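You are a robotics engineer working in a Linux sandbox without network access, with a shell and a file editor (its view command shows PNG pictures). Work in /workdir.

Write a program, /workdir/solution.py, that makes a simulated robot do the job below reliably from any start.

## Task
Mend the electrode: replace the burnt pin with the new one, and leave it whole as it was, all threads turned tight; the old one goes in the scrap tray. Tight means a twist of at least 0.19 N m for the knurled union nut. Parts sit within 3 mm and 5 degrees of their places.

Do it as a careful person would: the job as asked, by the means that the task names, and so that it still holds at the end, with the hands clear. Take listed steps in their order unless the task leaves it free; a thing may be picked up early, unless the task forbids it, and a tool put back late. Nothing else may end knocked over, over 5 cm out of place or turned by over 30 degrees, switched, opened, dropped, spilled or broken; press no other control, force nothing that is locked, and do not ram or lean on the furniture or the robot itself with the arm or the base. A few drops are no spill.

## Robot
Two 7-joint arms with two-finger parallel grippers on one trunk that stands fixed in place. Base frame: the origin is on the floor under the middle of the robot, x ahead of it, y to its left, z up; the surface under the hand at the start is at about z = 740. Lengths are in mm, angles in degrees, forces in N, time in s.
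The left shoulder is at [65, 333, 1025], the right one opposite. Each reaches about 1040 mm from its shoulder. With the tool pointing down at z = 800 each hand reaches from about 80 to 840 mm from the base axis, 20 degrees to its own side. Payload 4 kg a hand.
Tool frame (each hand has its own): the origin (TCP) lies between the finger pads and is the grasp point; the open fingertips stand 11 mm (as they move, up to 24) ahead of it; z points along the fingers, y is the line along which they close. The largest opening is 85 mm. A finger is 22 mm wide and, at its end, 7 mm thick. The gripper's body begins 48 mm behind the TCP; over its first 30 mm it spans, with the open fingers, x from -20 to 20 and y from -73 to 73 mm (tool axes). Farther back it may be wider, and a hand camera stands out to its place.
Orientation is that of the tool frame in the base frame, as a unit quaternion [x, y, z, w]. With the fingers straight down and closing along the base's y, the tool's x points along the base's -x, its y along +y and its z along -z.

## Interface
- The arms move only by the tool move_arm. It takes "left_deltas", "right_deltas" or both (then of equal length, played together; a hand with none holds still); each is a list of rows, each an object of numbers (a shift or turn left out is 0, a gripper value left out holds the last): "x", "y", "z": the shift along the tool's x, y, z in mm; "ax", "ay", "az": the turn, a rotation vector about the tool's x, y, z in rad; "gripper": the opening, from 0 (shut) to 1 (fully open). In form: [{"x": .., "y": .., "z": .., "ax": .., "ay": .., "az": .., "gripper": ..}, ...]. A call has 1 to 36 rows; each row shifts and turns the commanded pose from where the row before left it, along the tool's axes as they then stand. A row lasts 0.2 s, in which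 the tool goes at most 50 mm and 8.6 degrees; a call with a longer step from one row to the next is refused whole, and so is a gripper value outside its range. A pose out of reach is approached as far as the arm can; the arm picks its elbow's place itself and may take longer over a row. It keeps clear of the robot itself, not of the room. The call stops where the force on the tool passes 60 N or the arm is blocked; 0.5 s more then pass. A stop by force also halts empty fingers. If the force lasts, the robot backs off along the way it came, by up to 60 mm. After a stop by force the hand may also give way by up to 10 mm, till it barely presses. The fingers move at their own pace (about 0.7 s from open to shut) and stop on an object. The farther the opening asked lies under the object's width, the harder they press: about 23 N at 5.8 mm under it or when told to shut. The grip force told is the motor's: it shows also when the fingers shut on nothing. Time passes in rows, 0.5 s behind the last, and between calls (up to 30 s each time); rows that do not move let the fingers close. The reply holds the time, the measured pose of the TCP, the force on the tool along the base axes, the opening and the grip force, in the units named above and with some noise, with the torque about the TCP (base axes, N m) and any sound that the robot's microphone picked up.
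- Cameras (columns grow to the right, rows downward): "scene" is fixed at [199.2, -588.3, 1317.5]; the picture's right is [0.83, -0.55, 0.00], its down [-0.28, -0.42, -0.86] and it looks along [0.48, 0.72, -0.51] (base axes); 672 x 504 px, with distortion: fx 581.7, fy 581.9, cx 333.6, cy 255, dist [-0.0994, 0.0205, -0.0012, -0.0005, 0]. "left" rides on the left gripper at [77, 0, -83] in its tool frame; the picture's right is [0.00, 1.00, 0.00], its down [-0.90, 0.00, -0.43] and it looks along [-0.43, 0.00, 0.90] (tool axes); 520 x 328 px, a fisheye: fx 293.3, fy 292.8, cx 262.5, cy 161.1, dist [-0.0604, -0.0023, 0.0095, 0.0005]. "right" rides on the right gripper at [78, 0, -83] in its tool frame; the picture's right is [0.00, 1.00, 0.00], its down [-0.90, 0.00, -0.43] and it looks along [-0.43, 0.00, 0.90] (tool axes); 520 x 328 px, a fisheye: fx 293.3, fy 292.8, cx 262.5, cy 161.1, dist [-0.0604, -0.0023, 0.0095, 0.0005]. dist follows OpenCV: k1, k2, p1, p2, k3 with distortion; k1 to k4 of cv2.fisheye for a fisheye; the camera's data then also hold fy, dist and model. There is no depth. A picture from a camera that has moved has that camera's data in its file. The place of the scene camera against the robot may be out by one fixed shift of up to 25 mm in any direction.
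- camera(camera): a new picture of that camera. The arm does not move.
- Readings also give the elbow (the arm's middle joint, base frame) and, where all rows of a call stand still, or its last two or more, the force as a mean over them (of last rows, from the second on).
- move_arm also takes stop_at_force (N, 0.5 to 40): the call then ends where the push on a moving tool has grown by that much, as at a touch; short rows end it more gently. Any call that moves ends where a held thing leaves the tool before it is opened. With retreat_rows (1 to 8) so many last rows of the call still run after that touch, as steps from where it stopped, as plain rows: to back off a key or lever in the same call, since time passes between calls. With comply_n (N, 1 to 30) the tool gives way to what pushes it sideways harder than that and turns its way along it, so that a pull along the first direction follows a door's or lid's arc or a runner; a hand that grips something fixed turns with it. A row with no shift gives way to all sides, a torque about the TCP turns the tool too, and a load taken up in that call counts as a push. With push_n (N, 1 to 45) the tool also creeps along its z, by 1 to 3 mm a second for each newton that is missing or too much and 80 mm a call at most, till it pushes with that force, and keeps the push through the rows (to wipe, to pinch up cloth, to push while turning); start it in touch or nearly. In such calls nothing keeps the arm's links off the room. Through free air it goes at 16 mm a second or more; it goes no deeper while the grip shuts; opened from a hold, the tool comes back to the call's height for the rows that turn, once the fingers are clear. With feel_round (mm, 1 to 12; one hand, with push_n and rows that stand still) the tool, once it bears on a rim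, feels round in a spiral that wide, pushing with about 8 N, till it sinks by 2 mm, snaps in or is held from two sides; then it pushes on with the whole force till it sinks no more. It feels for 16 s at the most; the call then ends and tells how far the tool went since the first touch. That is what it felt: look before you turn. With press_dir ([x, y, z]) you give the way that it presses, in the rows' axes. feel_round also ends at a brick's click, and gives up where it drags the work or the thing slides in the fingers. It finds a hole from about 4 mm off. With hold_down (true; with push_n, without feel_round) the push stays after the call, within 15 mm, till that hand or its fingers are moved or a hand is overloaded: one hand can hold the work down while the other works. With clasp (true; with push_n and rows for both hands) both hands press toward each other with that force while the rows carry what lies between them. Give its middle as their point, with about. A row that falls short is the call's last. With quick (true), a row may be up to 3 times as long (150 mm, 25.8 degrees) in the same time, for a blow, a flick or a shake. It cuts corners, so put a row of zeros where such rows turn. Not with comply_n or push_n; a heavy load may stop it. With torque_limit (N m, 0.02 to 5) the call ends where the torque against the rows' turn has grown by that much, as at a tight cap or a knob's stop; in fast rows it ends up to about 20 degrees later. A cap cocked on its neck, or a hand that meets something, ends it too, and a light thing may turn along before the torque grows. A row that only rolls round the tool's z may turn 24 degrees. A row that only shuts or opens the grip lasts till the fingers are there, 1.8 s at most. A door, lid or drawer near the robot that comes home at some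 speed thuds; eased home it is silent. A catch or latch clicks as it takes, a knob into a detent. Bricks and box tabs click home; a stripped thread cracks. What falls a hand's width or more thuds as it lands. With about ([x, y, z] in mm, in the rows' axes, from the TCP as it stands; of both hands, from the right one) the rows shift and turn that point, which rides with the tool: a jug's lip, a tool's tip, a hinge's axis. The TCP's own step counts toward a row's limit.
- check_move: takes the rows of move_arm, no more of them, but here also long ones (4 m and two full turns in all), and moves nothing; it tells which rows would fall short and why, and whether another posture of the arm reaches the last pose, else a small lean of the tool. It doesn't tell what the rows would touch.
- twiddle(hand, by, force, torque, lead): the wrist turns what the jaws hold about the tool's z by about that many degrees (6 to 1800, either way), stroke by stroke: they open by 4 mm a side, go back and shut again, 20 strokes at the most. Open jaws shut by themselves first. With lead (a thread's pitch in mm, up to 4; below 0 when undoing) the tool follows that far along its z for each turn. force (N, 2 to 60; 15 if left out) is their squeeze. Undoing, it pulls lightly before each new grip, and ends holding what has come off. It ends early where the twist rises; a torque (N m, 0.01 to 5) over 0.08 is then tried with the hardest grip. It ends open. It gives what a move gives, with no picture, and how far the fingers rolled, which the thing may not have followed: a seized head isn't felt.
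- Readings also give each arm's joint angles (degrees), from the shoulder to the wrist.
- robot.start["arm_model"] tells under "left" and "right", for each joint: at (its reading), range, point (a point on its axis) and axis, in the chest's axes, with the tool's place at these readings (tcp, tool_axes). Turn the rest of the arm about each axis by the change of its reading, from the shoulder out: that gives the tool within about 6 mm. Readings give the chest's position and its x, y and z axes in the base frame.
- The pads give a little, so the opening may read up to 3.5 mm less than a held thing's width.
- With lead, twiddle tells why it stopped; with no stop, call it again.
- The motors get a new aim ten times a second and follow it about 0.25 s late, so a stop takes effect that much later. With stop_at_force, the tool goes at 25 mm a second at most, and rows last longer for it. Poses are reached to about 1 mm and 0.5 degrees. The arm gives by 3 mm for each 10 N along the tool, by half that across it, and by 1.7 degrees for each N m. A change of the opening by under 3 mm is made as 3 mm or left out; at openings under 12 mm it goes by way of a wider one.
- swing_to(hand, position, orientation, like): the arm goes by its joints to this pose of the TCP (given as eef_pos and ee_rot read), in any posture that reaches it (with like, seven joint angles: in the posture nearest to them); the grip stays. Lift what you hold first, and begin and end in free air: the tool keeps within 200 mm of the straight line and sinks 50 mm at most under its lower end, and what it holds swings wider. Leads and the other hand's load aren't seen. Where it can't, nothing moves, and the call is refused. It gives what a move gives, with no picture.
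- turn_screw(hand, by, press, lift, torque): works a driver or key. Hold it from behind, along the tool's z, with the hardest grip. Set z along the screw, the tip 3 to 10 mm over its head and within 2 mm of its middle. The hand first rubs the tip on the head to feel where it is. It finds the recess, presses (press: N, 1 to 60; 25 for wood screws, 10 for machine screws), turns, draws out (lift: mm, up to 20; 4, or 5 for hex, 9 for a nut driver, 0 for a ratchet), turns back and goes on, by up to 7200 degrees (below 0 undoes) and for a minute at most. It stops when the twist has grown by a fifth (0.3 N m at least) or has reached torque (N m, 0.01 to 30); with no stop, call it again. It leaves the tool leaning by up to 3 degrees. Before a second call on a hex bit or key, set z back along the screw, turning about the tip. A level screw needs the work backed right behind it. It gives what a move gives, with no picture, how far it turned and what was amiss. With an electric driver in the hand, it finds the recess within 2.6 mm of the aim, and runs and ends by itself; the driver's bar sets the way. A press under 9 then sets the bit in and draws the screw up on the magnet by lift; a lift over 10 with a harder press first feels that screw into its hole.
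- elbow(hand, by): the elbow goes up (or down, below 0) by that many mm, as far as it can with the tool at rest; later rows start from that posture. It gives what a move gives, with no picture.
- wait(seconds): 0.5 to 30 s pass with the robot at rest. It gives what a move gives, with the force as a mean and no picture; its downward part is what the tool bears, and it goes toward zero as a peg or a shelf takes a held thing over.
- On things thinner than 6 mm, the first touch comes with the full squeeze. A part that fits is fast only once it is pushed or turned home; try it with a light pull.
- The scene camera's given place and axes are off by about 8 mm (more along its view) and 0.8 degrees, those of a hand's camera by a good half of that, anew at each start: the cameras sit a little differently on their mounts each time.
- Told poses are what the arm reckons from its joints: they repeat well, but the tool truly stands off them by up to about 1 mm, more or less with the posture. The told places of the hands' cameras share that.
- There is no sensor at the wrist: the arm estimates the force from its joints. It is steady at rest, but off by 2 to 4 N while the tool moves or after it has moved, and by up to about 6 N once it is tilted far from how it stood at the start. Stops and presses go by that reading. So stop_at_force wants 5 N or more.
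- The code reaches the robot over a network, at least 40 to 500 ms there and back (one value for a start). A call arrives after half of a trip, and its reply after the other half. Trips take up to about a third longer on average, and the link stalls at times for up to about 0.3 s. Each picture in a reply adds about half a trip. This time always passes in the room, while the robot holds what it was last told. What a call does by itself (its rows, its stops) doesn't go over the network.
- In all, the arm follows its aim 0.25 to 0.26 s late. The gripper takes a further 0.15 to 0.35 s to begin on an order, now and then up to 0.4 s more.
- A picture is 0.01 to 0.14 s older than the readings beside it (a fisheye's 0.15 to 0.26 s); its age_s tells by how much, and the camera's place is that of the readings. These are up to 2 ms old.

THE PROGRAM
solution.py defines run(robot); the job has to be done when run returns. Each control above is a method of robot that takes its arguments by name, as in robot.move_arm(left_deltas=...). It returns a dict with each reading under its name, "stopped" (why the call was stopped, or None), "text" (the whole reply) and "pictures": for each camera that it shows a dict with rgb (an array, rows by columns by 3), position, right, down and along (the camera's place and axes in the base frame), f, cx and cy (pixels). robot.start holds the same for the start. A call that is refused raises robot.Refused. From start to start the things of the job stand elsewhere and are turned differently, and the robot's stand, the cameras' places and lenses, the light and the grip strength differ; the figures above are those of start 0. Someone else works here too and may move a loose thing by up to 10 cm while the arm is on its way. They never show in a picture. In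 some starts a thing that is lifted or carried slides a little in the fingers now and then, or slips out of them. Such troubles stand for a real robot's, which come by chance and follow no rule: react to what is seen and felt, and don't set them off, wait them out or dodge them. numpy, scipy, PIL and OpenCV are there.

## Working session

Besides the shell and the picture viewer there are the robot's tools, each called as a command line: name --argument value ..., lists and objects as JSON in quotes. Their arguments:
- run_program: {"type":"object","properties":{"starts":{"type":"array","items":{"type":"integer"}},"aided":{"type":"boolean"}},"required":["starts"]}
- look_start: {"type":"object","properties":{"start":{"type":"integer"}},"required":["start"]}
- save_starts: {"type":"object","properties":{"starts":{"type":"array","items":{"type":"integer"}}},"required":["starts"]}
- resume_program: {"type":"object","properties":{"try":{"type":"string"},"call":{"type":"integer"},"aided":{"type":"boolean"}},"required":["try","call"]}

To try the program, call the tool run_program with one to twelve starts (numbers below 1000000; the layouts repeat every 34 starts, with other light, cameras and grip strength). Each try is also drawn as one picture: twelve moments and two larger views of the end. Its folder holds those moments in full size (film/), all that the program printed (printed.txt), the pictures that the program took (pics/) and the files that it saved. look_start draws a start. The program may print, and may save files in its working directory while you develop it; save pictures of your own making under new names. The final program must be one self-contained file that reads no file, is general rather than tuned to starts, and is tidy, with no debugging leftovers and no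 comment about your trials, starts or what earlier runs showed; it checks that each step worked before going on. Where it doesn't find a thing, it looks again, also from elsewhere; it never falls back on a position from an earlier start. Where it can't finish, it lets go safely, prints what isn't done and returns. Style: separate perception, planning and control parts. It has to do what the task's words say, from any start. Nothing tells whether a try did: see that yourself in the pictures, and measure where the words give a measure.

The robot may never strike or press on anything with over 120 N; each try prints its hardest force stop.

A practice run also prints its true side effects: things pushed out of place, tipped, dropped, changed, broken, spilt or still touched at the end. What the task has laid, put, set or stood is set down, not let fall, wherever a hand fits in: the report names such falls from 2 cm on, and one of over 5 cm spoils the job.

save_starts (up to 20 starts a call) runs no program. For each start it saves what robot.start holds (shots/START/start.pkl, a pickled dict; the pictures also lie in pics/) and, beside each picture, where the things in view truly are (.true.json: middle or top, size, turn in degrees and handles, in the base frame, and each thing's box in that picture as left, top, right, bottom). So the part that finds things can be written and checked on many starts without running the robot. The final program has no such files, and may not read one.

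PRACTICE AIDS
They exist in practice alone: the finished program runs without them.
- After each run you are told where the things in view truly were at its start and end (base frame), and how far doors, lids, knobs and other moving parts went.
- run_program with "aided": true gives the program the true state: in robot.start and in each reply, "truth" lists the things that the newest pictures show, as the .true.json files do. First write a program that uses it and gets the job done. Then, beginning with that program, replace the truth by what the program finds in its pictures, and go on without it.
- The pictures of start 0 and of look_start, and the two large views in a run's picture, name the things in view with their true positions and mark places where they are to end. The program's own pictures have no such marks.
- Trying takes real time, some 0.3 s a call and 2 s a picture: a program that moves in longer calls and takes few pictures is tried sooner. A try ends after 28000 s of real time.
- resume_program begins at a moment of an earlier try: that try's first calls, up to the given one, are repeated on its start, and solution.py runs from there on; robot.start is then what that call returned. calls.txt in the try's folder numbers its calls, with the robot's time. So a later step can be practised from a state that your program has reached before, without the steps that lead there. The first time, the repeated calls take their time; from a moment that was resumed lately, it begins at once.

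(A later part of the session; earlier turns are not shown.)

```bash
cd /workdir/dev; cat s1_geometry.py s2_perception.py
```

```text
"""Mends a nut weld electrode: the burnt pin comes out and the new one goes in.

The file has five parts: geometry, perception, planning, control and the job itself.
Lengths are in mm and angles in degrees, in the base frame unless said otherwise.
"""
from collections import namedtuple
from itertools import chain, combinations, product

import cv2
import numpy as np
from scipy.spatial.transform import Rotation


class Trouble(Exception):
    """The job cannot go on; the message says why."""


class Mishap(Exception):
    """A step did not work out, and can be tried again after a fresh look."""


# =============================================================================
# Geometry: the parts and the hand
# =============================================================================

UP = np.array([0.0, 0.0, 1.0])
BENCH = 740.0
FINGER_WIDTH = 22.0
FULL_OPENING = 85.0


def unit(v):
    v = np.asarray(v, float)
    return v / (np.linalg.norm(v, axis=-1, keepdims=True) + 1e-12)


def rotation(degrees):
    """The matrix of a rotation vector given in degrees."""
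    return Rotation.from_rotvec(np.asarray(degrees, float), degrees=True).as_matrix()


def angle_between(a, b):
    return float(np.degrees(np.arccos(np.clip(unit(a) @ unit(b), -1, 1))))


def least_turn(a, b):
    """The smallest rotation that takes direction a to direction b."""
    return rotation(unit(np.cross(a, b)) * angle_between(a, b))


def wrapped(degrees):
    return (degrees + 180.0) % 360.0 - 180.0


def level(degrees):
    """The horizontal unit vector with this heading."""
    return np.array([np.cos(np.radians(degrees)), np.sin(np.radians(degrees)), 0.0])


def heading(v):
    return float(np.degrees(np.arctan2(v[1], v[0])))


def apart(a, b):
    """The distance between two places, seen from above."""
    return float(np.hypot(a[0] - b[0], a[1] - b[1]))


def at_height(place, z):
    return np.array([place[0], place[1], z], float)


class Pose(namedtuple("Pose", "position frame")):
    """A pose of a tool; the columns of frame are its axes."""

    @property
    def height(self):
        return self.position[2]

    @property
    def camera_side(self):
        return heading(np.cross(self.frame[:, 1], -UP))

    def raised(self, by):
        return Pose(self.position + by * UP, self.frame)


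def tool_frame(camera_side, lean=0.0):
    """Fingers down, the camera toward the heading camera_side. A lean above 0 lowers the camera."""
    x = level(camera_side)
    y = np.cross(-UP, x)
    return rotation(-lean * y) @ np.column_stack([x, y, -UP])


def fingertip(opening):
    """How far the fingertips stand ahead of the TCP: they swing forward as they shut."""
    return float(np.sqrt(57.0 ** 2 - (opening / 2 - 5.0) ** 2) - 32.2)


class Shape:
    """A turned part: its section as (radius, height), the rims that show as edges, and
    the flanks (radius, height, radius, height) that form its outline."""
    CELL = 0.2

    def __init__(self, section, rims, flanks):
        self.section, self.rims, self.flanks = np.array(section, float), rims, flanks
        self.radius, self.height = self.section.max(axis=0)
        self.girth = np.reshape(flanks[0], (2, 2)).mean(axis=0)
        grid = np.zeros((int(self.height / self.CELL) + 8, int(self.radius / self.CELL) + 8), np.uint8)
        cv2.fillPoly(grid, [np.round(self.section / self.CELL + [0, 3]).astype(np.int32)], 1)
        self.core = cv2.erode(grid, np.ones((3, 3), np.uint8)).astype(bool)


class Body(namedtuple("Body", "shape foot axis")):
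    """A shape in space: the middle of its lower face, and its axis."""

    @property
    def middle(self):
        return self.along(self.shape.height / 2)

    @property
    def tilt(self):
        return angle_between(self.axis, UP)

    @property
    def upright(self):
        return self.tilt < 40

    @property
    def inverted(self):
        return self.tilt > 140

    @property
    def lying(self):
        return not (self.upright or self.inverted)

    @property
    def heights(self):
        """Its lowest and its highest z."""
        r, z = self.shape.section.T
        centres, spread = self.foot[2] + z * self.axis[2], r * np.hypot(*self.axis[:2])
        return float((centres - spread).min()), float((centres + spread).max())

    def along(self, height):
        return self.foot + self.axis * height

    def moved(self, shift):
        return self._replace(foot=self.foot + shift)

    def turned(self, degrees, pivot):
        turn = rotation(degrees)
        return Body(self.shape, pivot + turn @ (self.foot - pivot), turn @ self.axis)

    def into(self, pose):
        """This body in the frame of the pose."""
        return Body(self.shape, (self.foot - pose.position) @ pose.frame, self.axis @ pose.frame)

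    def out_of(self, pose):
        """This body, given in the frame of the pose, in the base frame."""
        return Body(self.shape, pose.position + pose.frame @ self.foot, pose.frame @ self.axis)

    def contains(self, points):
        offset = points - self.foot
        z = offset @ self.axis
        r = np.sqrt(np.maximum((offset * offset).sum(-1) - z * z, 0))
        core = self.shape.core
        row = np.clip(np.round(z / Shape.CELL + 3), 0, core.shape[0] - 1).astype(int)
        col = np.clip(np.round(r / Shape.CELL), 0, core.shape[1] - 1).astype(int)
        return core[row, col]

    def surface(self, marks, eye):
        """Points for marks (radius, height, radians round the axis from the side facing eye)."""
        side = unit(np.cross(self.axis, eye - self.foot))
        front = np.cross(side, self.axis)
        r, z, phi = marks.T[:, :, None]
        return self.foot + z * self.axis + r * (np.cos(phi) * front + np.sin(phi) * side)

    def edge_marks(self, eye, spacing):
        """Marks on the rims and on the outline seen from eye, and for each a neighbour along its edge."""
        marks, steps = [], []
        for r, z in self.shape.rims:
            count = max(4, int(2 * np.pi * r / spacing))
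            marks += [(r, z, phi) for phi in np.linspace(-np.pi, np.pi, count, endpoint=False)]
            steps += [(0, 0, 0.01)] * count
        rise = (eye - self.foot) @ self.axis
        reach = np.linalg.norm(np.cross(eye - self.foot, self.axis)) + 1e-6
        for r0, z0, r1, z1 in self.shape.flanks:
            slope = (r1 - r0) / (z1 - z0)
            cosine = (r0 + slope * (rise - z0)) / reach
            if abs(cosine) < 0.95:
                count = max(1, int((z1 - z0) * reach / np.hypot(reach, rise) / spacing))
                for z in z0 + (np.arange(count) + 0.5) * (z1 - z0) / count:
                    marks += [(r0 + slope * (z - z0), z, s * np.arccos(cosine)) for s in (-1, 1)]
                    steps += [(0.1 * slope, 0.1, 0)] * 2
        return np.array(marks), np.array(marks) + steps


class Box(namedtuple("Box", "middle heading size")):
    """A box that stands on the bench, with its length along heading."""

    @property
    def top(self):
        return BENCH + self.size[2]

    def inset(self, points):
        """How far inside its outline the points lie, seen from above."""
        offset = points - self.middle
        return np.minimum(*(self.size[k] / 2 - abs(offset @ level(self.heading + 90 * k)) for k in (0, 1)))

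    def grid(self, spacing):
        """Points that cover it, seen from above, each in the middle of a cell of about this size."""
        steps = [np.linspace(spacing - side, side - spacing, int(side / spacing) + 1) / 2 for side in self.size[:2]]
        return np.array([self.middle + a * level(self.heading) + b * level(self.heading + 90)
                         for a in steps[0] for b in steps[1]])


HOLDER = Shape([(0, 0), (19.4, 0), (19.4, 48), (12.5, 48), (12.5, 34), (0, 34)],
               [(19.6, 48), (12.5, 48), (19.4, 0)], [(19.4, 1, 19.4, 36)])
HOLDER_SEAT = 42.0
PIN = Shape([(0, 0), (12, 0), (12, 26), (5, 26), (5, 54), (3.8, 60), (1.5, 64), (0, 64)],
            [(12, 0), (12, 26), (1.5, 64)], [(12, 0, 12, 26), (5, 27, 5, 54), (5, 54, 3.8, 60)])

# seat: height of its foot over the bench in the electrode; width: where it is gripped;
# hold: height of the fingertips over its foot when it is gripped upright.
Part = namedtuple("Part", "name shape colour seat width hold")
OLD_PIN = Part("burnt pin", PIN, "dark", 76.0, 10.0, 29.0)
NEW_PIN = Part("new pin", PIN, "white", 76.0, 10.0, 29.0)
SLEEVE = Part("sleeve", Shape([(5.7, 0), (12, 0), (12, 14), (5.7, 14)],
                              [(12, 0), (5.7, 0), (12, 14), (5.7, 14)], [(12, 0, 12, 14)]),
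              "green", 102.0, 24.0, 3.0)
HEAD = Part("copper head",
            Shape([(12.6, 0), (19.3, 0), (19.3, 4.4), (16, 4.4), (15.8, 36), (6.2, 36), (6.2, 27), (12.6, 27)],
                  [(19.3, 0), (12.6, 0), (19.2, 4.4), (15.8, 36), (6.2, 36)], [(16, 5, 16, 35)]),
            "copper", 90.0, 32.0, 10.0)
NUT = Part("union nut", Shape([(20.3, 0), (25.8, 0), (25.8, 18), (17.1, 18), (17.1, 13), (20.3, 13)],
                              [(25.8, 0), (20.3, 0), (25.8, 18), (17.1, 18)], [(26, 2, 26, 16)]),
           "brass", 82.0, 52.0, 3.5)
SEATED = 2.5
PITCH = 1.5
THREAD = 6.0
TRAY_SIZE = (160.0, 130.0, 30.0)
TRAY_FLOOR = 4.0
PLATE_SIZE = (130.0, 110.0, 10.0)
BLOCK_SIZE = (66.0, 60.0, 42.0)
FITTINGS_SIZE = (100.0, 12.0, 58.0)
SCREW_SIZE = (10.0, 10.0, 18.0)
SCREW_OFFSET = (52.0, 42.0)


def slack(part):
    """How far the part can slide down between the pads and still be held."""
    return min(part.shape.height - part.hold, 24.0)


def seated(part, site):
    """The part in its place in the electrode, whose axis meets the bench at site."""
    return Body(part.shape, site + part.seat * UP, UP)


def electrode(site, stack):
    """The bodies of the holder and of the parts on it."""
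    return [Body(HOLDER, site + HOLDER_SEAT * UP, UP)] + [seated(part, site) for part in stack]


# =============================================================================
# Perception
# =============================================================================

NO_MOUNT_ERROR = np.zeros(6)
# For each colour: its hue, how far that may be off, and its least saturation.
HUES = {"red": (358, 11, 0.42), "copper": (21, 11, 0.35), "brass": (46, 14, 0.33), "green": (135, 50, 0.2),
        "blue": (217, 25, 0.4)}


class Camera:
    """A hand's fisheye camera, corrected by mount: a shift and a turn in its own axes."""

    def __init__(self, data, mount):
        axes = Rotation.from_matrix(np.column_stack([data["right"], data["down"], data["along"]])).as_matrix()
        self.eye = np.asarray(data["position"], float) + axes @ mount[:3]
        self.axes = axes @ rotation(mount[3:])
        self.focus = np.array([data["f"], data["fy"]])
        self.centre = np.array([data["cx"], data["cy"]])
        self.dist = np.append(np.asarray(data["dist"], float)[3::-1], 1.0)

    def project(self, points):
        local = (points - self.eye) @ self.axes
        off_axis = np.hypot(local[..., 0], local[..., 1]) + 1e-9
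        angle = np.arctan2(off_axis, local[..., 2])
        bent = angle * np.polyval(self.dist, np.minimum(angle, 1.3) ** 2)
        return local[..., :2] * (bent / off_axis)[..., None] * self.focus + self.centre

    def rays(self, pixels):
        """The directions in which these pixels look."""
        flat = (np.asarray(pixels, float) - self.centre) / self.focus
        bent = angle = np.linalg.norm(flat, axis=-1, keepdims=True) + 1e-9
        for _ in range(8):
            angle = bent / np.polyval(self.dist, angle ** 2)
        return np.concatenate([flat * np.sin(angle) / bent, np.cos(angle)], axis=-1) @ self.axes.T

    def on_plane(self, pixels, z):
        """Where the rays of these pixels meet the height z."""
        rays = self.rays(pixels)
        return self.eye + rays * (z - self.eye[2]) / np.minimum(rays[..., 2:], -1e-3)

    def pixel_size(self, point):
        """How many mm a pixel spans at this point."""
        return float(np.linalg.norm(point - self.eye) / self.focus[0])


def lookup(image, pixels):
    """The image's values at the nearest pixels."""
    cols = np.clip(np.round(pixels[..., 0]).astype(int), 0, image.shape[1] - 1)
    rows = np.clip(np.round(pixels[..., 1]).astype(int), 0, image.shape[0] - 1)
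    return image[rows, cols]


def blobs(mask):
    """The pixels (column, row) of each connected patch, largest first."""
    count, labels = cv2.connectedComponents(mask.astype(np.uint8))
    patches = [np.argwhere(labels == k)[:, ::-1] for k in range(1, count)]
    return sorted(patches, key=len, reverse=True)


def opened(mask, size):
    kernel = cv2.getStructuringElement(cv2.MORPH_ELLIPSE, (size, size))
    return cv2.morphologyEx(mask.astype(np.uint8), cv2.MORPH_OPEN, kernel).astype(bool)


class Picture:
    """A hand camera's picture, with the pose and the opening of the hand that took it."""

    def __init__(self, data, mount, pose, opening):
        self.data, self.pose, self.opening = data, pose, opening
        self.camera = Camera(data, mount)
        rgb = self._balanced(np.asarray(data["rgb"], np.float32))
        self.glare = rgb[..., 0] > max(0.9 * rgb[..., 0].max(), 160)
        self.tone = cv2.GaussianBlur(np.log(rgb + 25), (0, 0), 0.6)
        self.slopes = [cv2.Sobel(self.tone, -1, 1, 0) / 8, cv2.Sobel(self.tone, -1, 0, 1) / 8]
        self.hue, self.saturation, self.value = cv2.split(
            cv2.cvtColor(cv2.GaussianBlur(rgb, (0, 0), 0.9), cv2.COLOR_RGB2HSV))

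    @staticmethod
    def _balanced(rgb):
        """The picture scaled so that the grey bench, which fills most of it, is a neutral 120."""
        pixels = rgb[::4, ::4].reshape(-1, 3)
        high, low = pixels.max(axis=1), pixels.min(axis=1)
        greyish = (high - low < 0.3 * high) & (high > 0.5 * np.percentile(high, 70))
        return rgb * (120 / np.maximum(np.median(pixels[greyish] if greyish.any() else pixels, axis=0), 10))

    def coloured(self, colour):
        """The mask of what clearly has the colour; white and dark are judged against the surroundings."""
        if colour in ("white", "dark"):
            around = cv2.medianBlur(np.clip(self.value / 2, 1, 255).astype(np.uint8), 61) * 2.0
            if colour == "white":
                return (self.saturation < 0.25) & (self.value > 1.16 * np.minimum(around, 150))
            return (self.saturation < 0.45) & (self.value < 0.62 * around)
        hue, width, least = HUES[colour]
        return (abs(wrapped(self.hue - hue)) < width) & (self.saturation > least) & (self.value > 25)

    def may_be(self, colour):
        """The mask of what may have the colour, allowing for shadows and for light from the copper."""
        if colour == "white":
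            return (self.saturation < 0.3) & (self.value > 60)
        if colour == "dark":
            return (self.saturation < 0.65) & (self.value < 80)
        hue, width, least = HUES[colour]
        return (abs(wrapped(self.hue - hue)) < 1.45 * width) & (self.saturation > 0.6 * least)

    def plain_grey(self, steepest):
        """The mask of what is grey and has no edge steeper than this."""
        smooth = cv2.GaussianBlur(self.tone, (0, 0), 1.1)
        slope = np.sqrt((cv2.Sobel(smooth, -1, 1, 0) ** 2 + cv2.Sobel(smooth, -1, 0, 1) ** 2).mean(axis=2)) / 8
        return opened((slope < steepest) & (self.saturation < 0.25), 5)

    def bare_bench(self):
        """The mask of the largest plain grey area."""
        mask = np.zeros(self.value.shape, bool)
        for patch in blobs(self.plain_grey(0.022) & (self.value > 40))[:1]:
            mask[patch[:, 1], patch[:, 0]] = True
        return mask

    def shows(self, points, margin=3):
        """Which points lie in the picture and are not behind the fingers."""
        pixels = self.camera.project(points)
        size = np.array(self.value.shape[::-1])
        inside = ((pixels >= margin) & (pixels < size - margin)).all(axis=-1)
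        eye = (self.camera.eye - self.pose.position) @ self.pose.frame
        rays = (points - self.camera.eye) @ self.pose.frame
        half, tip = self.opening / 2, fingertip(self.opening)
        for x in (19.0, 12.0, 6.0, 0.0, -6.0, -12.0):
            share = (x - eye[0]) / np.minimum(rays[..., 0], -1e-6)
            y, back = abs(eye[1] + share * rays[..., 1]) - half, tip - eye[2] - share * rays[..., 2]
            pad = (abs(x) <= 12) & (back > -2) & (y > -1) & (y < 13 + 0.3 * back)
            links = (back > 32) & (y > -1 - (back - 32) * max(half - 6, 0) / 45) & (y < 42)
            inside &= ~((share < 1) & (pad | links))
        return inside

    def edge_strength(self, pixels, normals):
        """From 0 to 1: how clearly an edge with this normal runs through each pixel."""
        dx, dy = lookup(self.slopes[0], pixels), lookup(self.slopes[1], pixels)
        nx, ny = normals[..., :1], normals[..., 1:]
        across = np.linalg.norm(dx * nx + dy * ny, axis=-1)
        along = np.linalg.norm(dx * ny - dy * nx, axis=-1)
        clear = np.maximum(across - along, 0)
        return clear / (clear + 0.06)

    def best_shift(self, pixels, normals, reach):
        """The shift, of up to reach pixels, that lays these edge points best on the picture's edges."""
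        steps = np.arange(-int(reach), int(reach) + 1, 1 if reach < 12 else 2)
        shifts = np.stack(np.meshgrid(steps, steps), axis=-1).reshape(-1, 2)
        few = slice(None, None, 1 + len(pixels) // 150)
        return shifts[self.edge_strength(pixels[few] + shifts[:, None], normals[few]).mean(axis=1).argmax()]

    def nearest_edges(self, pixels, normals, reach):
        """For each point, how far along its normal the likeliest edge lies, and a weight."""
        steps = np.arange(-reach - 1, reach + 1.01, 0.25)
        lines = pixels[:, None] + steps[:, None] * normals[:, None]
        sideways = (normals[:, ::-1] * [1, -1])[:, None]
        profile = np.mean([cv2.remap(self.tone, (lines + k * sideways).astype(np.float32), None, cv2.INTER_CUBIC,
                                     borderMode=cv2.BORDER_REPLICATE) for k in (-1, 0, 1)], axis=0)
        slope = np.linalg.norm(profile[:, 4:] - profile[:, :-4], axis=-1)
        before, here, after, steps = slope[:, :-2], slope[:, 1:-1], slope[:, 2:], steps[3:-3]
        merit = np.where((here >= before) & (here > after), here * np.exp(-0.5 * (steps / reach) ** 2), 0)
        best = np.arange(len(pixels)), merit.argmax(axis=1)
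        between = 0.125 * (before - after)[best] / np.minimum((before - 2 * here + after)[best], -1e-6)
        return steps[best[1]] + np.clip(between, -0.2, 0.2), np.minimum(merit[best] / 0.12, 1)


# One picture of a model: the bodies that are fitted, and others that may hide them.
Sight = namedtuple("Sight", "picture camera bodies others")
Edges = namedtuple("Edges", "marks pixels normals")
# A body found in pictures, and how much they look like it.
Sighting = namedtuple("Sighting", "merit body")
LIKELY = 0.45
# The merit that leaves no doubt about a part of each colour; white has faint edges on the grey bench.
SURE = {"white": 0.56, "dark": 0.63, "green": 0.63, "copper": 0.66, "brass": 0.66}


def merit_of(sighting):
    return sighting.merit


def visible_edges(sight):
    """The edge points of each of the sight's bodies that the picture should show."""
    camera, result = sight.camera, []
    for body in sight.bodies:
        marks, neighbours = body.edge_marks(camera.eye, 3 * camera.pixel_size(body.middle))
        points = body.surface(marks, camera.eye)
        toward_eye = points[:, None] + unit(camera.eye - points)[:, None] * np.r_[1:30:1.0, 30:130:3.0][:, None]
        seen = sight.picture.shows(points)
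        for other in sight.bodies + sight.others:
            seen &= ~other.contains(toward_eye).any(axis=1)
        pixels = camera.project(points[seen])
        tangents = unit(camera.project(body.surface(neighbours[seen], camera.eye)) - pixels)
        result.append(Edges(marks[seen], pixels, tangents[:, ::-1] * [1, -1]))
    return result


def edge_support(sight):
    """From 0 to 1: how much of the edges of the sight's bodies the picture shows, faintly or clearly."""
    edges = visible_edges(sight)
    pixels, normals = np.vstack([e.pixels for e in edges]), np.vstack([e.normals for e in edges])
    strength = np.max([sight.picture.edge_strength(pixels + k * normals, normals) for k in (-0.6, 0, 0.6)], axis=0)
    return float((strength ** 2 / (strength ** 2 + 0.06)).sum() / (len(pixels) + 8))


def fit(model, spread, search=0.0):
    """The parameters that lay model(parameters), a list of sights, on the edges in their pictures.

    They start from zero and are held to it by spread; search is how many mm the start may be off."""
    spread = np.asarray(spread, float)
    parameters = np.zeros(len(spread))
    for reach in ([None] if search else []) + [3.5, 2.5, 2.0, 1.5]:
        marks, targets, normals, weights = [], [], [], []
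        for sight in model(parameters):
            edges = visible_edges(sight)
            pixels, across = np.vstack([e.pixels for e in edges]), np.vstack([e.normals for e in edges])
            marks.append([e.marks for e in edges])
            if not len(pixels):
                continue
            if reach is None:
                far = min(max(search / sight.camera.pixel_size(sight.bodies[-1].middle), 3), 30)
                offsets, weight = across @ sight.picture.best_shift(pixels, across, far), np.ones(len(pixels))
            else:
                offsets, weight = sight.picture.nearest_edges(pixels, across, reach)
            targets.append(pixels + offsets[:, None] * across)
            normals.append(across)
            weights.append(weight)
        if not targets:
            break
        targets, normals, weights = np.vstack(targets), np.vstack(normals), np.concatenate(weights)

        def misfit(p):
            pixels = [sight.camera.project(body.surface(m, sight.camera.eye))
                      for sight, sight_marks in zip(model(p), marks) for body, m in zip(sight.bodies, sight_marks)]
            return ((np.vstack(pixels) - targets) * normals).sum(axis=1)

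        error = misfit(parameters)
        slopes = np.column_stack([(misfit(parameters + 0.01 * e) - error) / 0.01 for e in np.eye(len(spread))])
        step = np.zeros(len(spread))
        for scale in (4.0, 2.0, 1.0, 0.7, 0.7, 0.7):
            weight = weights / (1 + ((error + slopes @ step) / (scale if reach else 3.0)) ** 2) / 4
            step = -np.linalg.solve(slopes.T @ (slopes * weight[:, None]) + np.diag(spread ** -2),
                                    slopes.T @ (weight * error) + parameters / spread ** 2)
        parameters = parameters + step
    return parameters


def silhouette(picture, body):
    """The mask of the pixels that the body covers."""
    mask = np.zeros(picture.value.shape, np.uint8)
    ring = np.linspace(0, 2 * np.pi, 24, endpoint=False)
    section = body.shape.section
    for lower, upper in zip(section, np.roll(section, -1, axis=0)):
        if upper[1] > lower[1]:
            marks = np.array([(r, z, phi) for r, z in (lower, upper) for phi in ring])
            pixels = picture.camera.project(body.surface(marks, picture.camera.eye))
            cv2.fillConvexPoly(mask, cv2.convexHull(np.round(pixels * 8).astype(np.int32)), 1, shift=3)
    return mask.astype(bool)


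def colour_share(picture, body, colour, others):
    """How much of the body may have the colour, leaving out what the fingers or the others hide.

    Glare hides the colour too, but speaks a little for a metal."""
    pixels = np.argwhere(silhouette(picture, body))[:, ::-1]
    pixels = pixels[::1 + len(pixels) // 300]
    depths = np.linalg.norm(body.middle - picture.camera.eye) + np.arange(-90, 36, 1.5)
    points = picture.camera.eye + picture.camera.rays(pixels)[:, None] * depths[:, None]
    inside = body.contains(points)
    before = inside.cumsum(axis=1) == 0
    seen = inside.any(axis=1) & picture.shows(points[np.arange(len(points)), inside.argmax(axis=1)])
    for other in others:
        seen &= ~(other.contains(points) & before).any(axis=1)
    glare, fits = lookup(picture.glare, pixels[seen]), lookup(picture.may_be(colour), pixels[seen])
    weights = np.where(glare, 0.3 if colour in ("copper", "brass") else 0.0, 1.0)
    return float(weights @ (fits | glare) / (weights.sum() + 3))


def find_electrode(picture, stack):
    """Where the whole electrode's axis meets the bench, roughly, or None."""
    best = Sighting(LIKELY + 0.1, None)
    for patch in blobs(opened(picture.coloured("brass") | picture.coloured("copper"), 3)):
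        place = picture.camera.on_plane(patch.mean(axis=0), BENCH + 90)
        area = len(patch) * picture.camera.pixel_size(place) ** 2
        if not (1200 < area < 7000 and np.hypot(*place[:2]) < 1000):
            continue

        def model(p, start=at_height(place, BENCH)):
            return [Sight(picture, picture.camera, electrode(start + [p[0], p[1], 0], stack), [])]

        sight = model(fit(model, [20, 20], search=18))[0]
        colours = [colour_share(picture, body, part.colour, [other for other in sight.bodies if other is not body])
                   for part, body in zip(stack, sight.bodies[1:]) if part in (HEAD, NUT)]
        best = max(best, Sighting(edge_support(sight) * min(colours), sight.bodies[0]), key=merit_of)
    return None if best.body is None else at_height(best.body.foot, BENCH)


def calibrate(pictures, site, stack):
    """The camera's mount error and the electrode's site, from close pictures taken from several sides."""
    def model(p):
        return [Sight(picture, Camera(picture.data, p[:6]), electrode(site + p[6:], stack), []) for picture in pictures]

    found = fit(model, [3, 3, 4, 0.4, 0.4, 0.4, 15, 15, 1.0], search=16)
    return found[:6], site + found[6:], min(edge_support(sight) for sight in model(found))


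def find_fittings(pictures, site):
    """The heading of the hose fittings, and so of the block and the plate under the electrode."""
    ways = np.array([level(turn) for turn in range(0, 360, 3)])
    votes = np.zeros(len(ways))
    for picture in pictures:
        for colour, out in (("red", 38), ("blue", -38)):
            votes += lookup(picture.coloured(colour), picture.camera.project(site + 52 * UP + out * ways))
    return heading(votes ** 3 @ ways)


def find_tray(picture):
    """The scrap tray, if the picture shows all of it."""
    camera, (length, width, height) = picture.camera, TRAY_SIZE
    red = cv2.morphologyEx(picture.coloured("red").astype(np.uint8), cv2.MORPH_CLOSE, np.ones((5, 5), np.uint8))
    for patch in blobs(opened(red, 3))[:4]:
        outline = camera.on_plane(cv2.convexHull(patch.astype(np.int32))[:, 0], BENCH + height / 2)
        middle, sides, turn = cv2.minAreaRect(outline[:, :2].astype(np.float32))
        if -15 < max(sides) - length < 40 and -15 < min(sides) - width < 40:
            return Box(at_height(middle, BENCH), turn if sides[0] > sides[1] else turn + 90, TRAY_SIZE)
    return None
```

```bash
cd /workdir/dev; cat s3_parts.py s5_control.py
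```

```text
def rest_poses(shape, place):
    """The ways in which a shape can rest with its middle over place, on a support at place's height."""
    poses = [Body(shape, place, UP)]
    if shape in (HEAD.shape, NUT.shape):
        poses.append(Body(shape, place + shape.height * UP, -UP))
    for turn in range(0, 180 if shape is SLEEVE.shape else 360, 15):
        body = Body(shape, np.zeros(3), unit(level(turn) - (0.105 if shape is HEAD.shape else 0) * UP))
        poses.append(body.moved(at_height(place - body.middle, place[2] - body.heights[0])))
    return poses


def likeness(picture, part, body, others):
    """From 0 to 1: how much the picture looks like the part being there."""
    share = colour_share(picture, body, part.colour, others)
    return edge_support(Sight(picture, picture.camera, [body], others)) * min(share / 0.8, 1.0) ** 2


def overall_likeness(pictures, part, body, others):
    return float(np.mean([likeness(picture, part, body, others) for picture in pictures]))


def refine_loose(pictures, body, others, search, rise=0.3, tip=0.2):
    """The body fitted to the pictures; its height may change by about rise and its tilt by about tip."""
    def placed(p):
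        return body.turned(p[3:], body.middle).moved(p[:3])

    def model(p):
        return [Sight(picture, picture.camera, [placed(p)], others) for picture in pictures]

    return placed(fit(model, [10, 10, rise, tip, tip, 10], search))


def patches_of(picture, part, others):
    """The patches of the part's colour and about its size that the others do not explain."""
    mask = picture.coloured(part.colour)
    for other in others:
        mask &= ~silhouette(picture, other)
    for patch in blobs(cv2.morphologyEx(mask.astype(np.uint8), cv2.MORPH_CLOSE, np.ones((3, 3), np.uint8)))[:40]:
        pixel = picture.camera.pixel_size(picture.camera.on_plane(patch.mean(axis=0), BENCH + 20))
        extent = 2 * np.linalg.norm(patch - patch.mean(axis=0), axis=1).max() * pixel
        longest = np.hypot(2 * part.shape.radius, part.shape.height)
        if len(patch) * pixel ** 2 > part.shape.radius ** 2 and extent < 1.6 * longest:
            yield patch


def best_match(picture, body, others):
    """How well the body's edges match the picture's within 16 mm of where they lie, and its middle's pixel then."""
    edges, pixel = visible_edges(Sight(picture, picture.camera, [body], others))[0], picture.camera.project(body.middle)
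    if len(edges.pixels) < 9:
        return 0.0, pixel
    shift = picture.best_shift(edges.pixels, edges.normals, min(16 / picture.camera.pixel_size(body.middle), 24))
    return picture.edge_strength(edges.pixels + shift, edges.normals).mean(), pixel + shift


def find_part(picture, part, others, can_rest):
    """Sightings of the part lying loose, the likeliest first.

    others are bodies known to be there, and can_rest tells where a loose part can be."""
    camera, sightings = picture.camera, []
    for patch in patches_of(picture, part, others):
        guesses = []
        for body in rest_poses(part.shape, BENCH * UP):
            body = body.moved(camera.on_plane(patch.mean(axis=0), body.middle[2]) - body.middle)
            if can_rest(part, body) and picture.shows(np.array([body.foot, body.along(part.shape.height)])).all():
                merit, pixel = best_match(picture, body, [])
                middle = camera.on_plane(pixel, body.middle[2])
                guesses.append((merit + 0.05 * (body.tilt < 5), body.moved(middle - body.middle)))
        found = [refine_loose([picture], guess, [], search=0) for _, guess in sorted(guesses, key=lambda g: -g[0])[:4]]
        merits = [likeness(picture, part, body, []) * min(lookup(silhouette(picture, body), patch).mean() / 0.8, 1)
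                  for body in found]
        sightings += [max(map(Sighting, merits, found), key=merit_of)] if found else []
    return sorted((s for s in sightings if s.merit > LIKELY and can_rest(part, s.body)), key=merit_of, reverse=True)


def confirm_loose(pictures, part, body, others):
    """The body fitted to pictures from different sides, with its least likeness in them.

    It rests on the bench unless the pictures clearly show it higher."""
    results = []
    for rise in (0, 8):
        eye = pictures[0].camera.eye
        guess = body.moved((eye - body.middle) * rise / (eye[2] - body.middle[2]))
        found = refine_loose(pictures, guess, others, search=0, rise=4)
        if found.heights[0] < BENCH + 2.5:
            found = refine_loose(pictures, found.moved((BENCH - found.heights[0]) * UP), others, search=0, rise=0.05)
        results.append(Sighting(min(likeness(picture, part, found, others) for picture in pictures), found))
    return max(results, key=merit_of)


def meeting(pictures, pixels):
    """The point nearest to the rays of one pixel in each picture, and how far it lies off them."""
    eyes = np.array([picture.camera.eye for picture in pictures])[..., None]
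    rays = np.array([picture.camera.rays(pixel) for picture, pixel in zip(pictures, pixels)])
    across = np.eye(3) - rays[:, None] * rays[..., None]
    point = np.linalg.solve(across.sum(axis=0), (across @ eyes).sum(axis=0))
    return point[:, 0], np.linalg.norm(across @ (point - eyes), axis=1).max()


def likely_middles(pictures, part, near, others):
    """The place near, and points round it where patches of the part's colour meet in two of the pictures."""
    alike = [other for other in others if part is HEAD and other.shape is HOLDER]
    patches = [[(picture, patch.mean(axis=0)) for patch in patches_of(picture, part, alike)] for picture in pictures]
    meetings = [meeting(*zip(*pair)) for both in combinations(patches, 2) for pair in product(*both)]
    middles = [near]
    for point, miss in sorted(meetings, key=lambda found: found[1] + 0.03 * apart(found[0], near)):
        if miss < 6 and apart(point, near) < 120 and BENCH < point[2] < BENCH + 160:
            middles += [point] if all(np.linalg.norm(point - other) > 12 for other in middles) else []
    return middles[:5]


def find_askew(pictures, part, near, others, can_rest):
    """A sighting of the part near a place, at any height and tilt, from pictures taken all round it."""
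    axes = [rotation(tilt * level(turn)) @ UP for tilt in range(0, 181, 18)
            for turn in np.linspace(0, 360, 1 + int(19 * np.sin(np.radians(tilt))), endpoint=False)]
    guesses = []
    for middle, axis in product(likely_middles(pictures, part, near, others), axes):
        body = Body(part.shape, middle - axis * part.shape.height / 2, axis)
        matches = sorted(((*best_match(picture, body, others), picture) for picture in pictures), key=lambda m: m[0])
        merits, pixels, best = zip(*matches[-2:])
        place, miss = meeting(best, pixels)
        guesses.append(Sighting(np.mean(merits) - 0.02 * miss, body.moved(place - middle)))
    guesses = [body for _, body in sorted(guesses, key=merit_of) if can_rest(part, body)][-40:]
    found = sorted(guesses, key=lambda body: overall_likeness(pictures, part, body, others))[-8:]
    for _ in range(2):
        found = [refine_loose(pictures, body, others, search=0, rise=5, tip=12) for body in found]
    sightings = [Sighting(overall_likeness(pictures, part, body, others), body) for body in found if can_rest(part, body)]
    if not sightings:
        return Sighting(0.0, None)
    merit, body = max(sightings, key=merit_of)
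    squared = [pose.moved(body.middle - pose.middle) for pose in rest_poses(part.shape, BENCH * UP)]
    square = max(squared, key=lambda pose: abs(pose.axis @ body.axis) if part is SLEEVE else pose.axis @ body.axis)
    square = confirm_loose(pictures, part, square, others).body
    return Sighting(merit, square if overall_likeness(pictures, part, square, others) > merit - 0.04 else body)


def electrode_shift(picture, bodies, others):
    """How far the electrode's bodies stand from their known place in this picture, past the others."""
    def model(p):
        return [Sight(picture, picture.camera, [body.moved([p[0], p[1], 0]) for body in bodies], others)]

    return np.append(fit(model, [0.6, 0.6]), 0.0)


def spot_is_free(picture, place, radius, colour, others):
    """Whether the picture shows, past the others, only bare bench or a floor of this colour round the place."""
    steps = np.arange(-radius, radius + 1, 3.0)
    points = place + np.array([(x, y, 0) for x in steps for y in steps if np.hypot(x, y) <= radius])
    pixels = picture.camera.project(points)
    hidden = np.any([silhouette(picture, other) for other in others], axis=0).astype(np.uint8)
    seen = picture.shows(points) & (lookup(cv2.dilate(hidden, np.ones((21, 21), np.uint8)), pixels) == 0)
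    floor = picture.plain_grey(0.045) if colour is None else picture.coloured(colour)
    return (seen & ~lookup(floor, pixels)).sum() < 0.15 * seen.sum() + 3


def best_rise(picture, part, body, rises, others):
    """How far over its supposed place the picture shows the part's body, trying these rises."""
    def sight(rise):
        return Sight(picture, picture.camera, [body.moved(rise * UP)], others)

    rises = sorted(rises, key=lambda rise: 0.002 * abs(rise) - edge_support(sight(rise)))[:8]
    rise = max(rises, key=lambda rise: likeness(picture, part, body.moved(rise * UP), others) - 0.002 * abs(rise))
    return rise + fit(lambda p: [sight(rise + p[0])], [1.5])[0]


def find_on_electrode(picture, part, seat, others):
    """A sighting of the part at or over its seat on the electrode."""
    shift = electrode_shift(picture, others, [seat])
    seat, others = seat.moved(shift), [other.moved(shift) for other in others]
    body = seat.moved(best_rise(picture, part, seat, np.arange(0, 16, 1.0), others) * UP)
    body = body.moved(fit(lambda p: [Sight(picture, picture.camera, [body.moved(p)], others)], [0.15, 0.15, 0.3]))
    return Sighting(likeness(picture, part, body, others), body.moved(-shift))


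def slide_in_hand(picture, part, held):
    """How far the held body (in the tool frame) has slid down between the pads."""
    return -best_rise(picture, part, held.out_of(picture.pose), -np.arange(0, slack(part) + 2), [])


def centred_in_hand(picture, held):
    """The held body, which has not slid, with the small sideways offset that the picture shows."""
    body = held.out_of(picture.pose)
    shift = fit(lambda p: [Sight(picture, picture.camera, [body.moved([p[0], p[1], 0])], [])], [0.25, 0.25])
    return body.moved([shift[0], shift[1], 0]).into(picture.pose)


class BenchMap:
    """Which cells of the bench were seen to be bare."""
    CELL = 5.0

    def __init__(self):
        x, y = np.meshgrid(np.arange(300, 1200, self.CELL), np.arange(-750, 750, self.CELL), indexing="ij")
        self.points = np.stack([x, y, np.full_like(x, BENCH)], axis=-1)
        self.bare = np.zeros(x.shape, bool)
        self.low = np.zeros(x.shape, bool)

    def add(self, picture):
        """Marks what the picture shows to be bare, or to be the tray or the pad, which are low."""
        shown, pixels = picture.shows(self.points), picture.camera.project(self.points)
        self.bare |= shown & lookup(picture.bare_bench(), pixels)
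        self.low |= shown & lookup(opened(picture.coloured("red") | picture.coloured("blue"), 9), pixels)

    def room(self):
        """For each cell, the distance to the nearest one that is not bare; specks don't count."""
        taken = np.pad(opened(~self.bare, 2), 1, constant_values=True)
        return cv2.distanceTransform((~taken).astype(np.uint8), cv2.DIST_L2, 5)[1:-1, 1:-1] * self.CELL

    def back_edge(self, beyond):
        """For each column of cells, the x past beyond where the leaflet or the wall begins."""
        taken = opened(~self.bare & ~self.low & (self.points[..., 0] > beyond), 17)
        taken[-1] = True
        return self.points[taken.argmax(axis=0), 0, 0]


# =============================================================================
# Control
# =============================================================================

MAX_ROWS = 36
STILL = {"x": 0.0}


class Arm:
    """One arm with its hand and camera. aim is the commanded pose, from which rows count."""

    def __init__(self, robot, side):
        self.robot, self.side = robot, side
        self.mount = NO_MOUNT_ERROR
        self.part = self.held = self.gripped = None
        self.resting = False
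        model, start = robot.start["arm_model"][side], robot.start
        self.shoulder = np.array(start["chest position"]) + np.array(model["point"][1]) @ np.array(start["chest axes"])
        self.turn_sense = np.sign(model["axis"][0][2])
        self.roll_sense = -np.sign(np.array(model["axis"][6]) @ np.array(model["tool_axes"][2]))
        self._read(start)
        self.aim = self.pose
        self.first_picture = Picture(start["pictures"][side], self.mount, self.pose, self.opening)

    def _read(self, reply):
        def reading(name):
            return reply[f"{self.side}_{name}"]

        self.pose = Pose(np.array(reading("eef_pos"), float), Rotation.from_quat(reading("ee_rot")).as_matrix())
        self.twist = float(np.array(reading("wrist_torque")) @ -self.pose.frame[:, 2])
        self.opening = reading("grip_width")
        self.roll = reading("joint angles")[6]

    @property
    def state(self):
        return ArmState(self.side, self.shoulder, self.aim, self.roll, self.roll_sense)

    @property
    def wound(self):
        """How far the upright hand is rolled about its z from having its camera turned away from the shoulder."""
        return wrapped(heading(self.aim.position - self.shoulder) - heading(self.aim.frame[:, 0]))

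    def _rows(self, poses):
        rows = []
        for before, after in zip([self.aim] + poses, poses):
            shift = (after.position - before.position) @ before.frame
            turn = Rotation.from_matrix(before.frame.T @ after.frame).as_rotvec()
            rows.append({key: round(float(value), 6)
                         for key, value in zip(("x", "y", "z", "ax", "ay", "az"), [*shift, *turn])})
        return rows

    def _move(self, rows, aim=None, **options):
        """Plays the rows, which lead to aim, and tells why they were stopped, if they were."""
        reply = self.robot.move_arm(**{f"{self.side}_deltas": rows}, **options)
        self._read(reply)
        self.aim = self.pose if reply["stopped"] or "push_n" in options else aim or self.aim
        if self.held is not None and (self.opening < self.gripped - 5 or "left the tool" in str(reply["stopped"])):
            name, self.part, self.held = self.part.name, None, None
            raise Mishap(f"the {name} slipped out of the fingers")
        return reply["stopped"]

    def can_follow(self, poses):
        stride = 1 + len(poses) // MAX_ROWS
        rows = self._rows(poses[::-stride][::-1])
        return "every row is in reach" in self.robot.check_move(**{f"{self.side}_deltas": rows})

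    def follow(self, poses, **options):
        """Goes through the poses, one for each row, and tells whether it came to their end."""
        for first in range(0, len(poses), MAX_ROWS - 1):
            chunk = poses[first:first + MAX_ROWS - 1]
            if self._move(self._rows(chunk) + [STILL], chunk[-1], **options):
                return False
        return True

    def _arrived(self):
        """Whether the hand is where it was sent; the aim is then trued by what the arm reads."""
        miss = self.pose.position - self.aim.position
        turn = Rotation.from_matrix(self.pose.frame @ self.aim.frame.T).as_rotvec(degrees=True)
        near = np.linalg.norm(miss) < 4 and np.linalg.norm(turn) < 3
        self.aim = Pose(self.aim.position + 0.4 * miss, rotation(0.4 * turn) @ self.aim.frame) if near else self.pose
        return near

    def travel(self, poses):
        """Goes through free air, and makes sure that it has arrived."""
        self.resting = False
        for _ in range(2):
            if not self.follow(poses):
                break
            if self._arrived():
                return
            poses = steps_between(self.aim, poses[-1])
        raise Mishap(f"the {self.side} arm did not get where it was sent")

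    def swing(self, pose):
        """Goes by the joints to a pose in the open, and into the plain posture with the elbow up."""
        plain = [self.turn_sense * heading(pose.position - self.shoulder), 20, 0, 90, 0, 70, 0]
        reply = self.robot.swing_to(hand=self.side, position=pose.position.tolist(), like=[float(a) for a in plain],
                                    orientation=Rotation.from_matrix(pose.frame).as_quat().tolist())
        self._read(reply)
        self.aim = pose
        if not self._arrived():
            raise Mishap(f"the {self.side} arm did not get where it was sent")

    def creep(self, height, force=6.0):
        """Goes slowly up or down till the TCP is at this height, and tells whether it got there without a touch."""
        rise = height - self.aim.height
        return self.follow(steps_between(self.aim, self.aim.raised(rise), step=5.0 if rise > 0 else 3.0),
                           stop_at_force=force)

    def feel_in(self):
        """Presses down lightly and feels round for the hole."""
        self._move([STILL] * 3, push_n=8.0, feel_round=4.0, press_dir=[float(c) for c in -UP @ self.aim.frame])

    def roll_by(self, degrees, step=20.0, sink=0.0, **options):
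        """Rolls the hand while it sinks by so much, and tells whether it went all the way."""
        count = int(abs(degrees) / step) + 1
        poses = [Pose(self.aim.position - share * sink * UP, self.aim.frame @ rotation([0, 0, share * degrees]))
                 for share in np.arange(1, count + 1) / count]
        return self.follow(poses, **options)

    def wring(self, idle, least, ample):
        """Rolls on degree by degree, while the twist grows past least and till it is ample, and returns the greatest.

        The arm's reading is idle without a twist, and ripples with the angle, so five steps are averaged."""
        twists, greatest = [], 0.0
        while len(twists) < (40 if greatest > least else 12) and greatest < ample:
            self.roll_by(1.0)
            twists.append(self.twist - idle)
            greatest = max(greatest, sum(twists[-5:]) / 5, twists[-1] - 0.2)
        return greatest

    def open_to(self, opening):
        self.part = self.held = None
        if abs(opening - self.opening) > 3:
            self._move([{"gripper": opening / FULL_OPENING}])

    def shut(self, width):
        """Shuts the fingers and tells whether they hold something of this width."""
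        self._move([{"gripper": 0.0}])
        return -4.0 < self.opening - width < 2.5

    def take(self, part, body):
        """Notes that the shut fingers hold the part, which was seen as this body."""
        self.part, self.held, self.gripped = part, pinched(body, self.pose), self.opening

    def look(self):
        return Picture(self.robot.camera(camera=self.side)["pictures"][self.side], self.mount, self.pose, self.opening)
```

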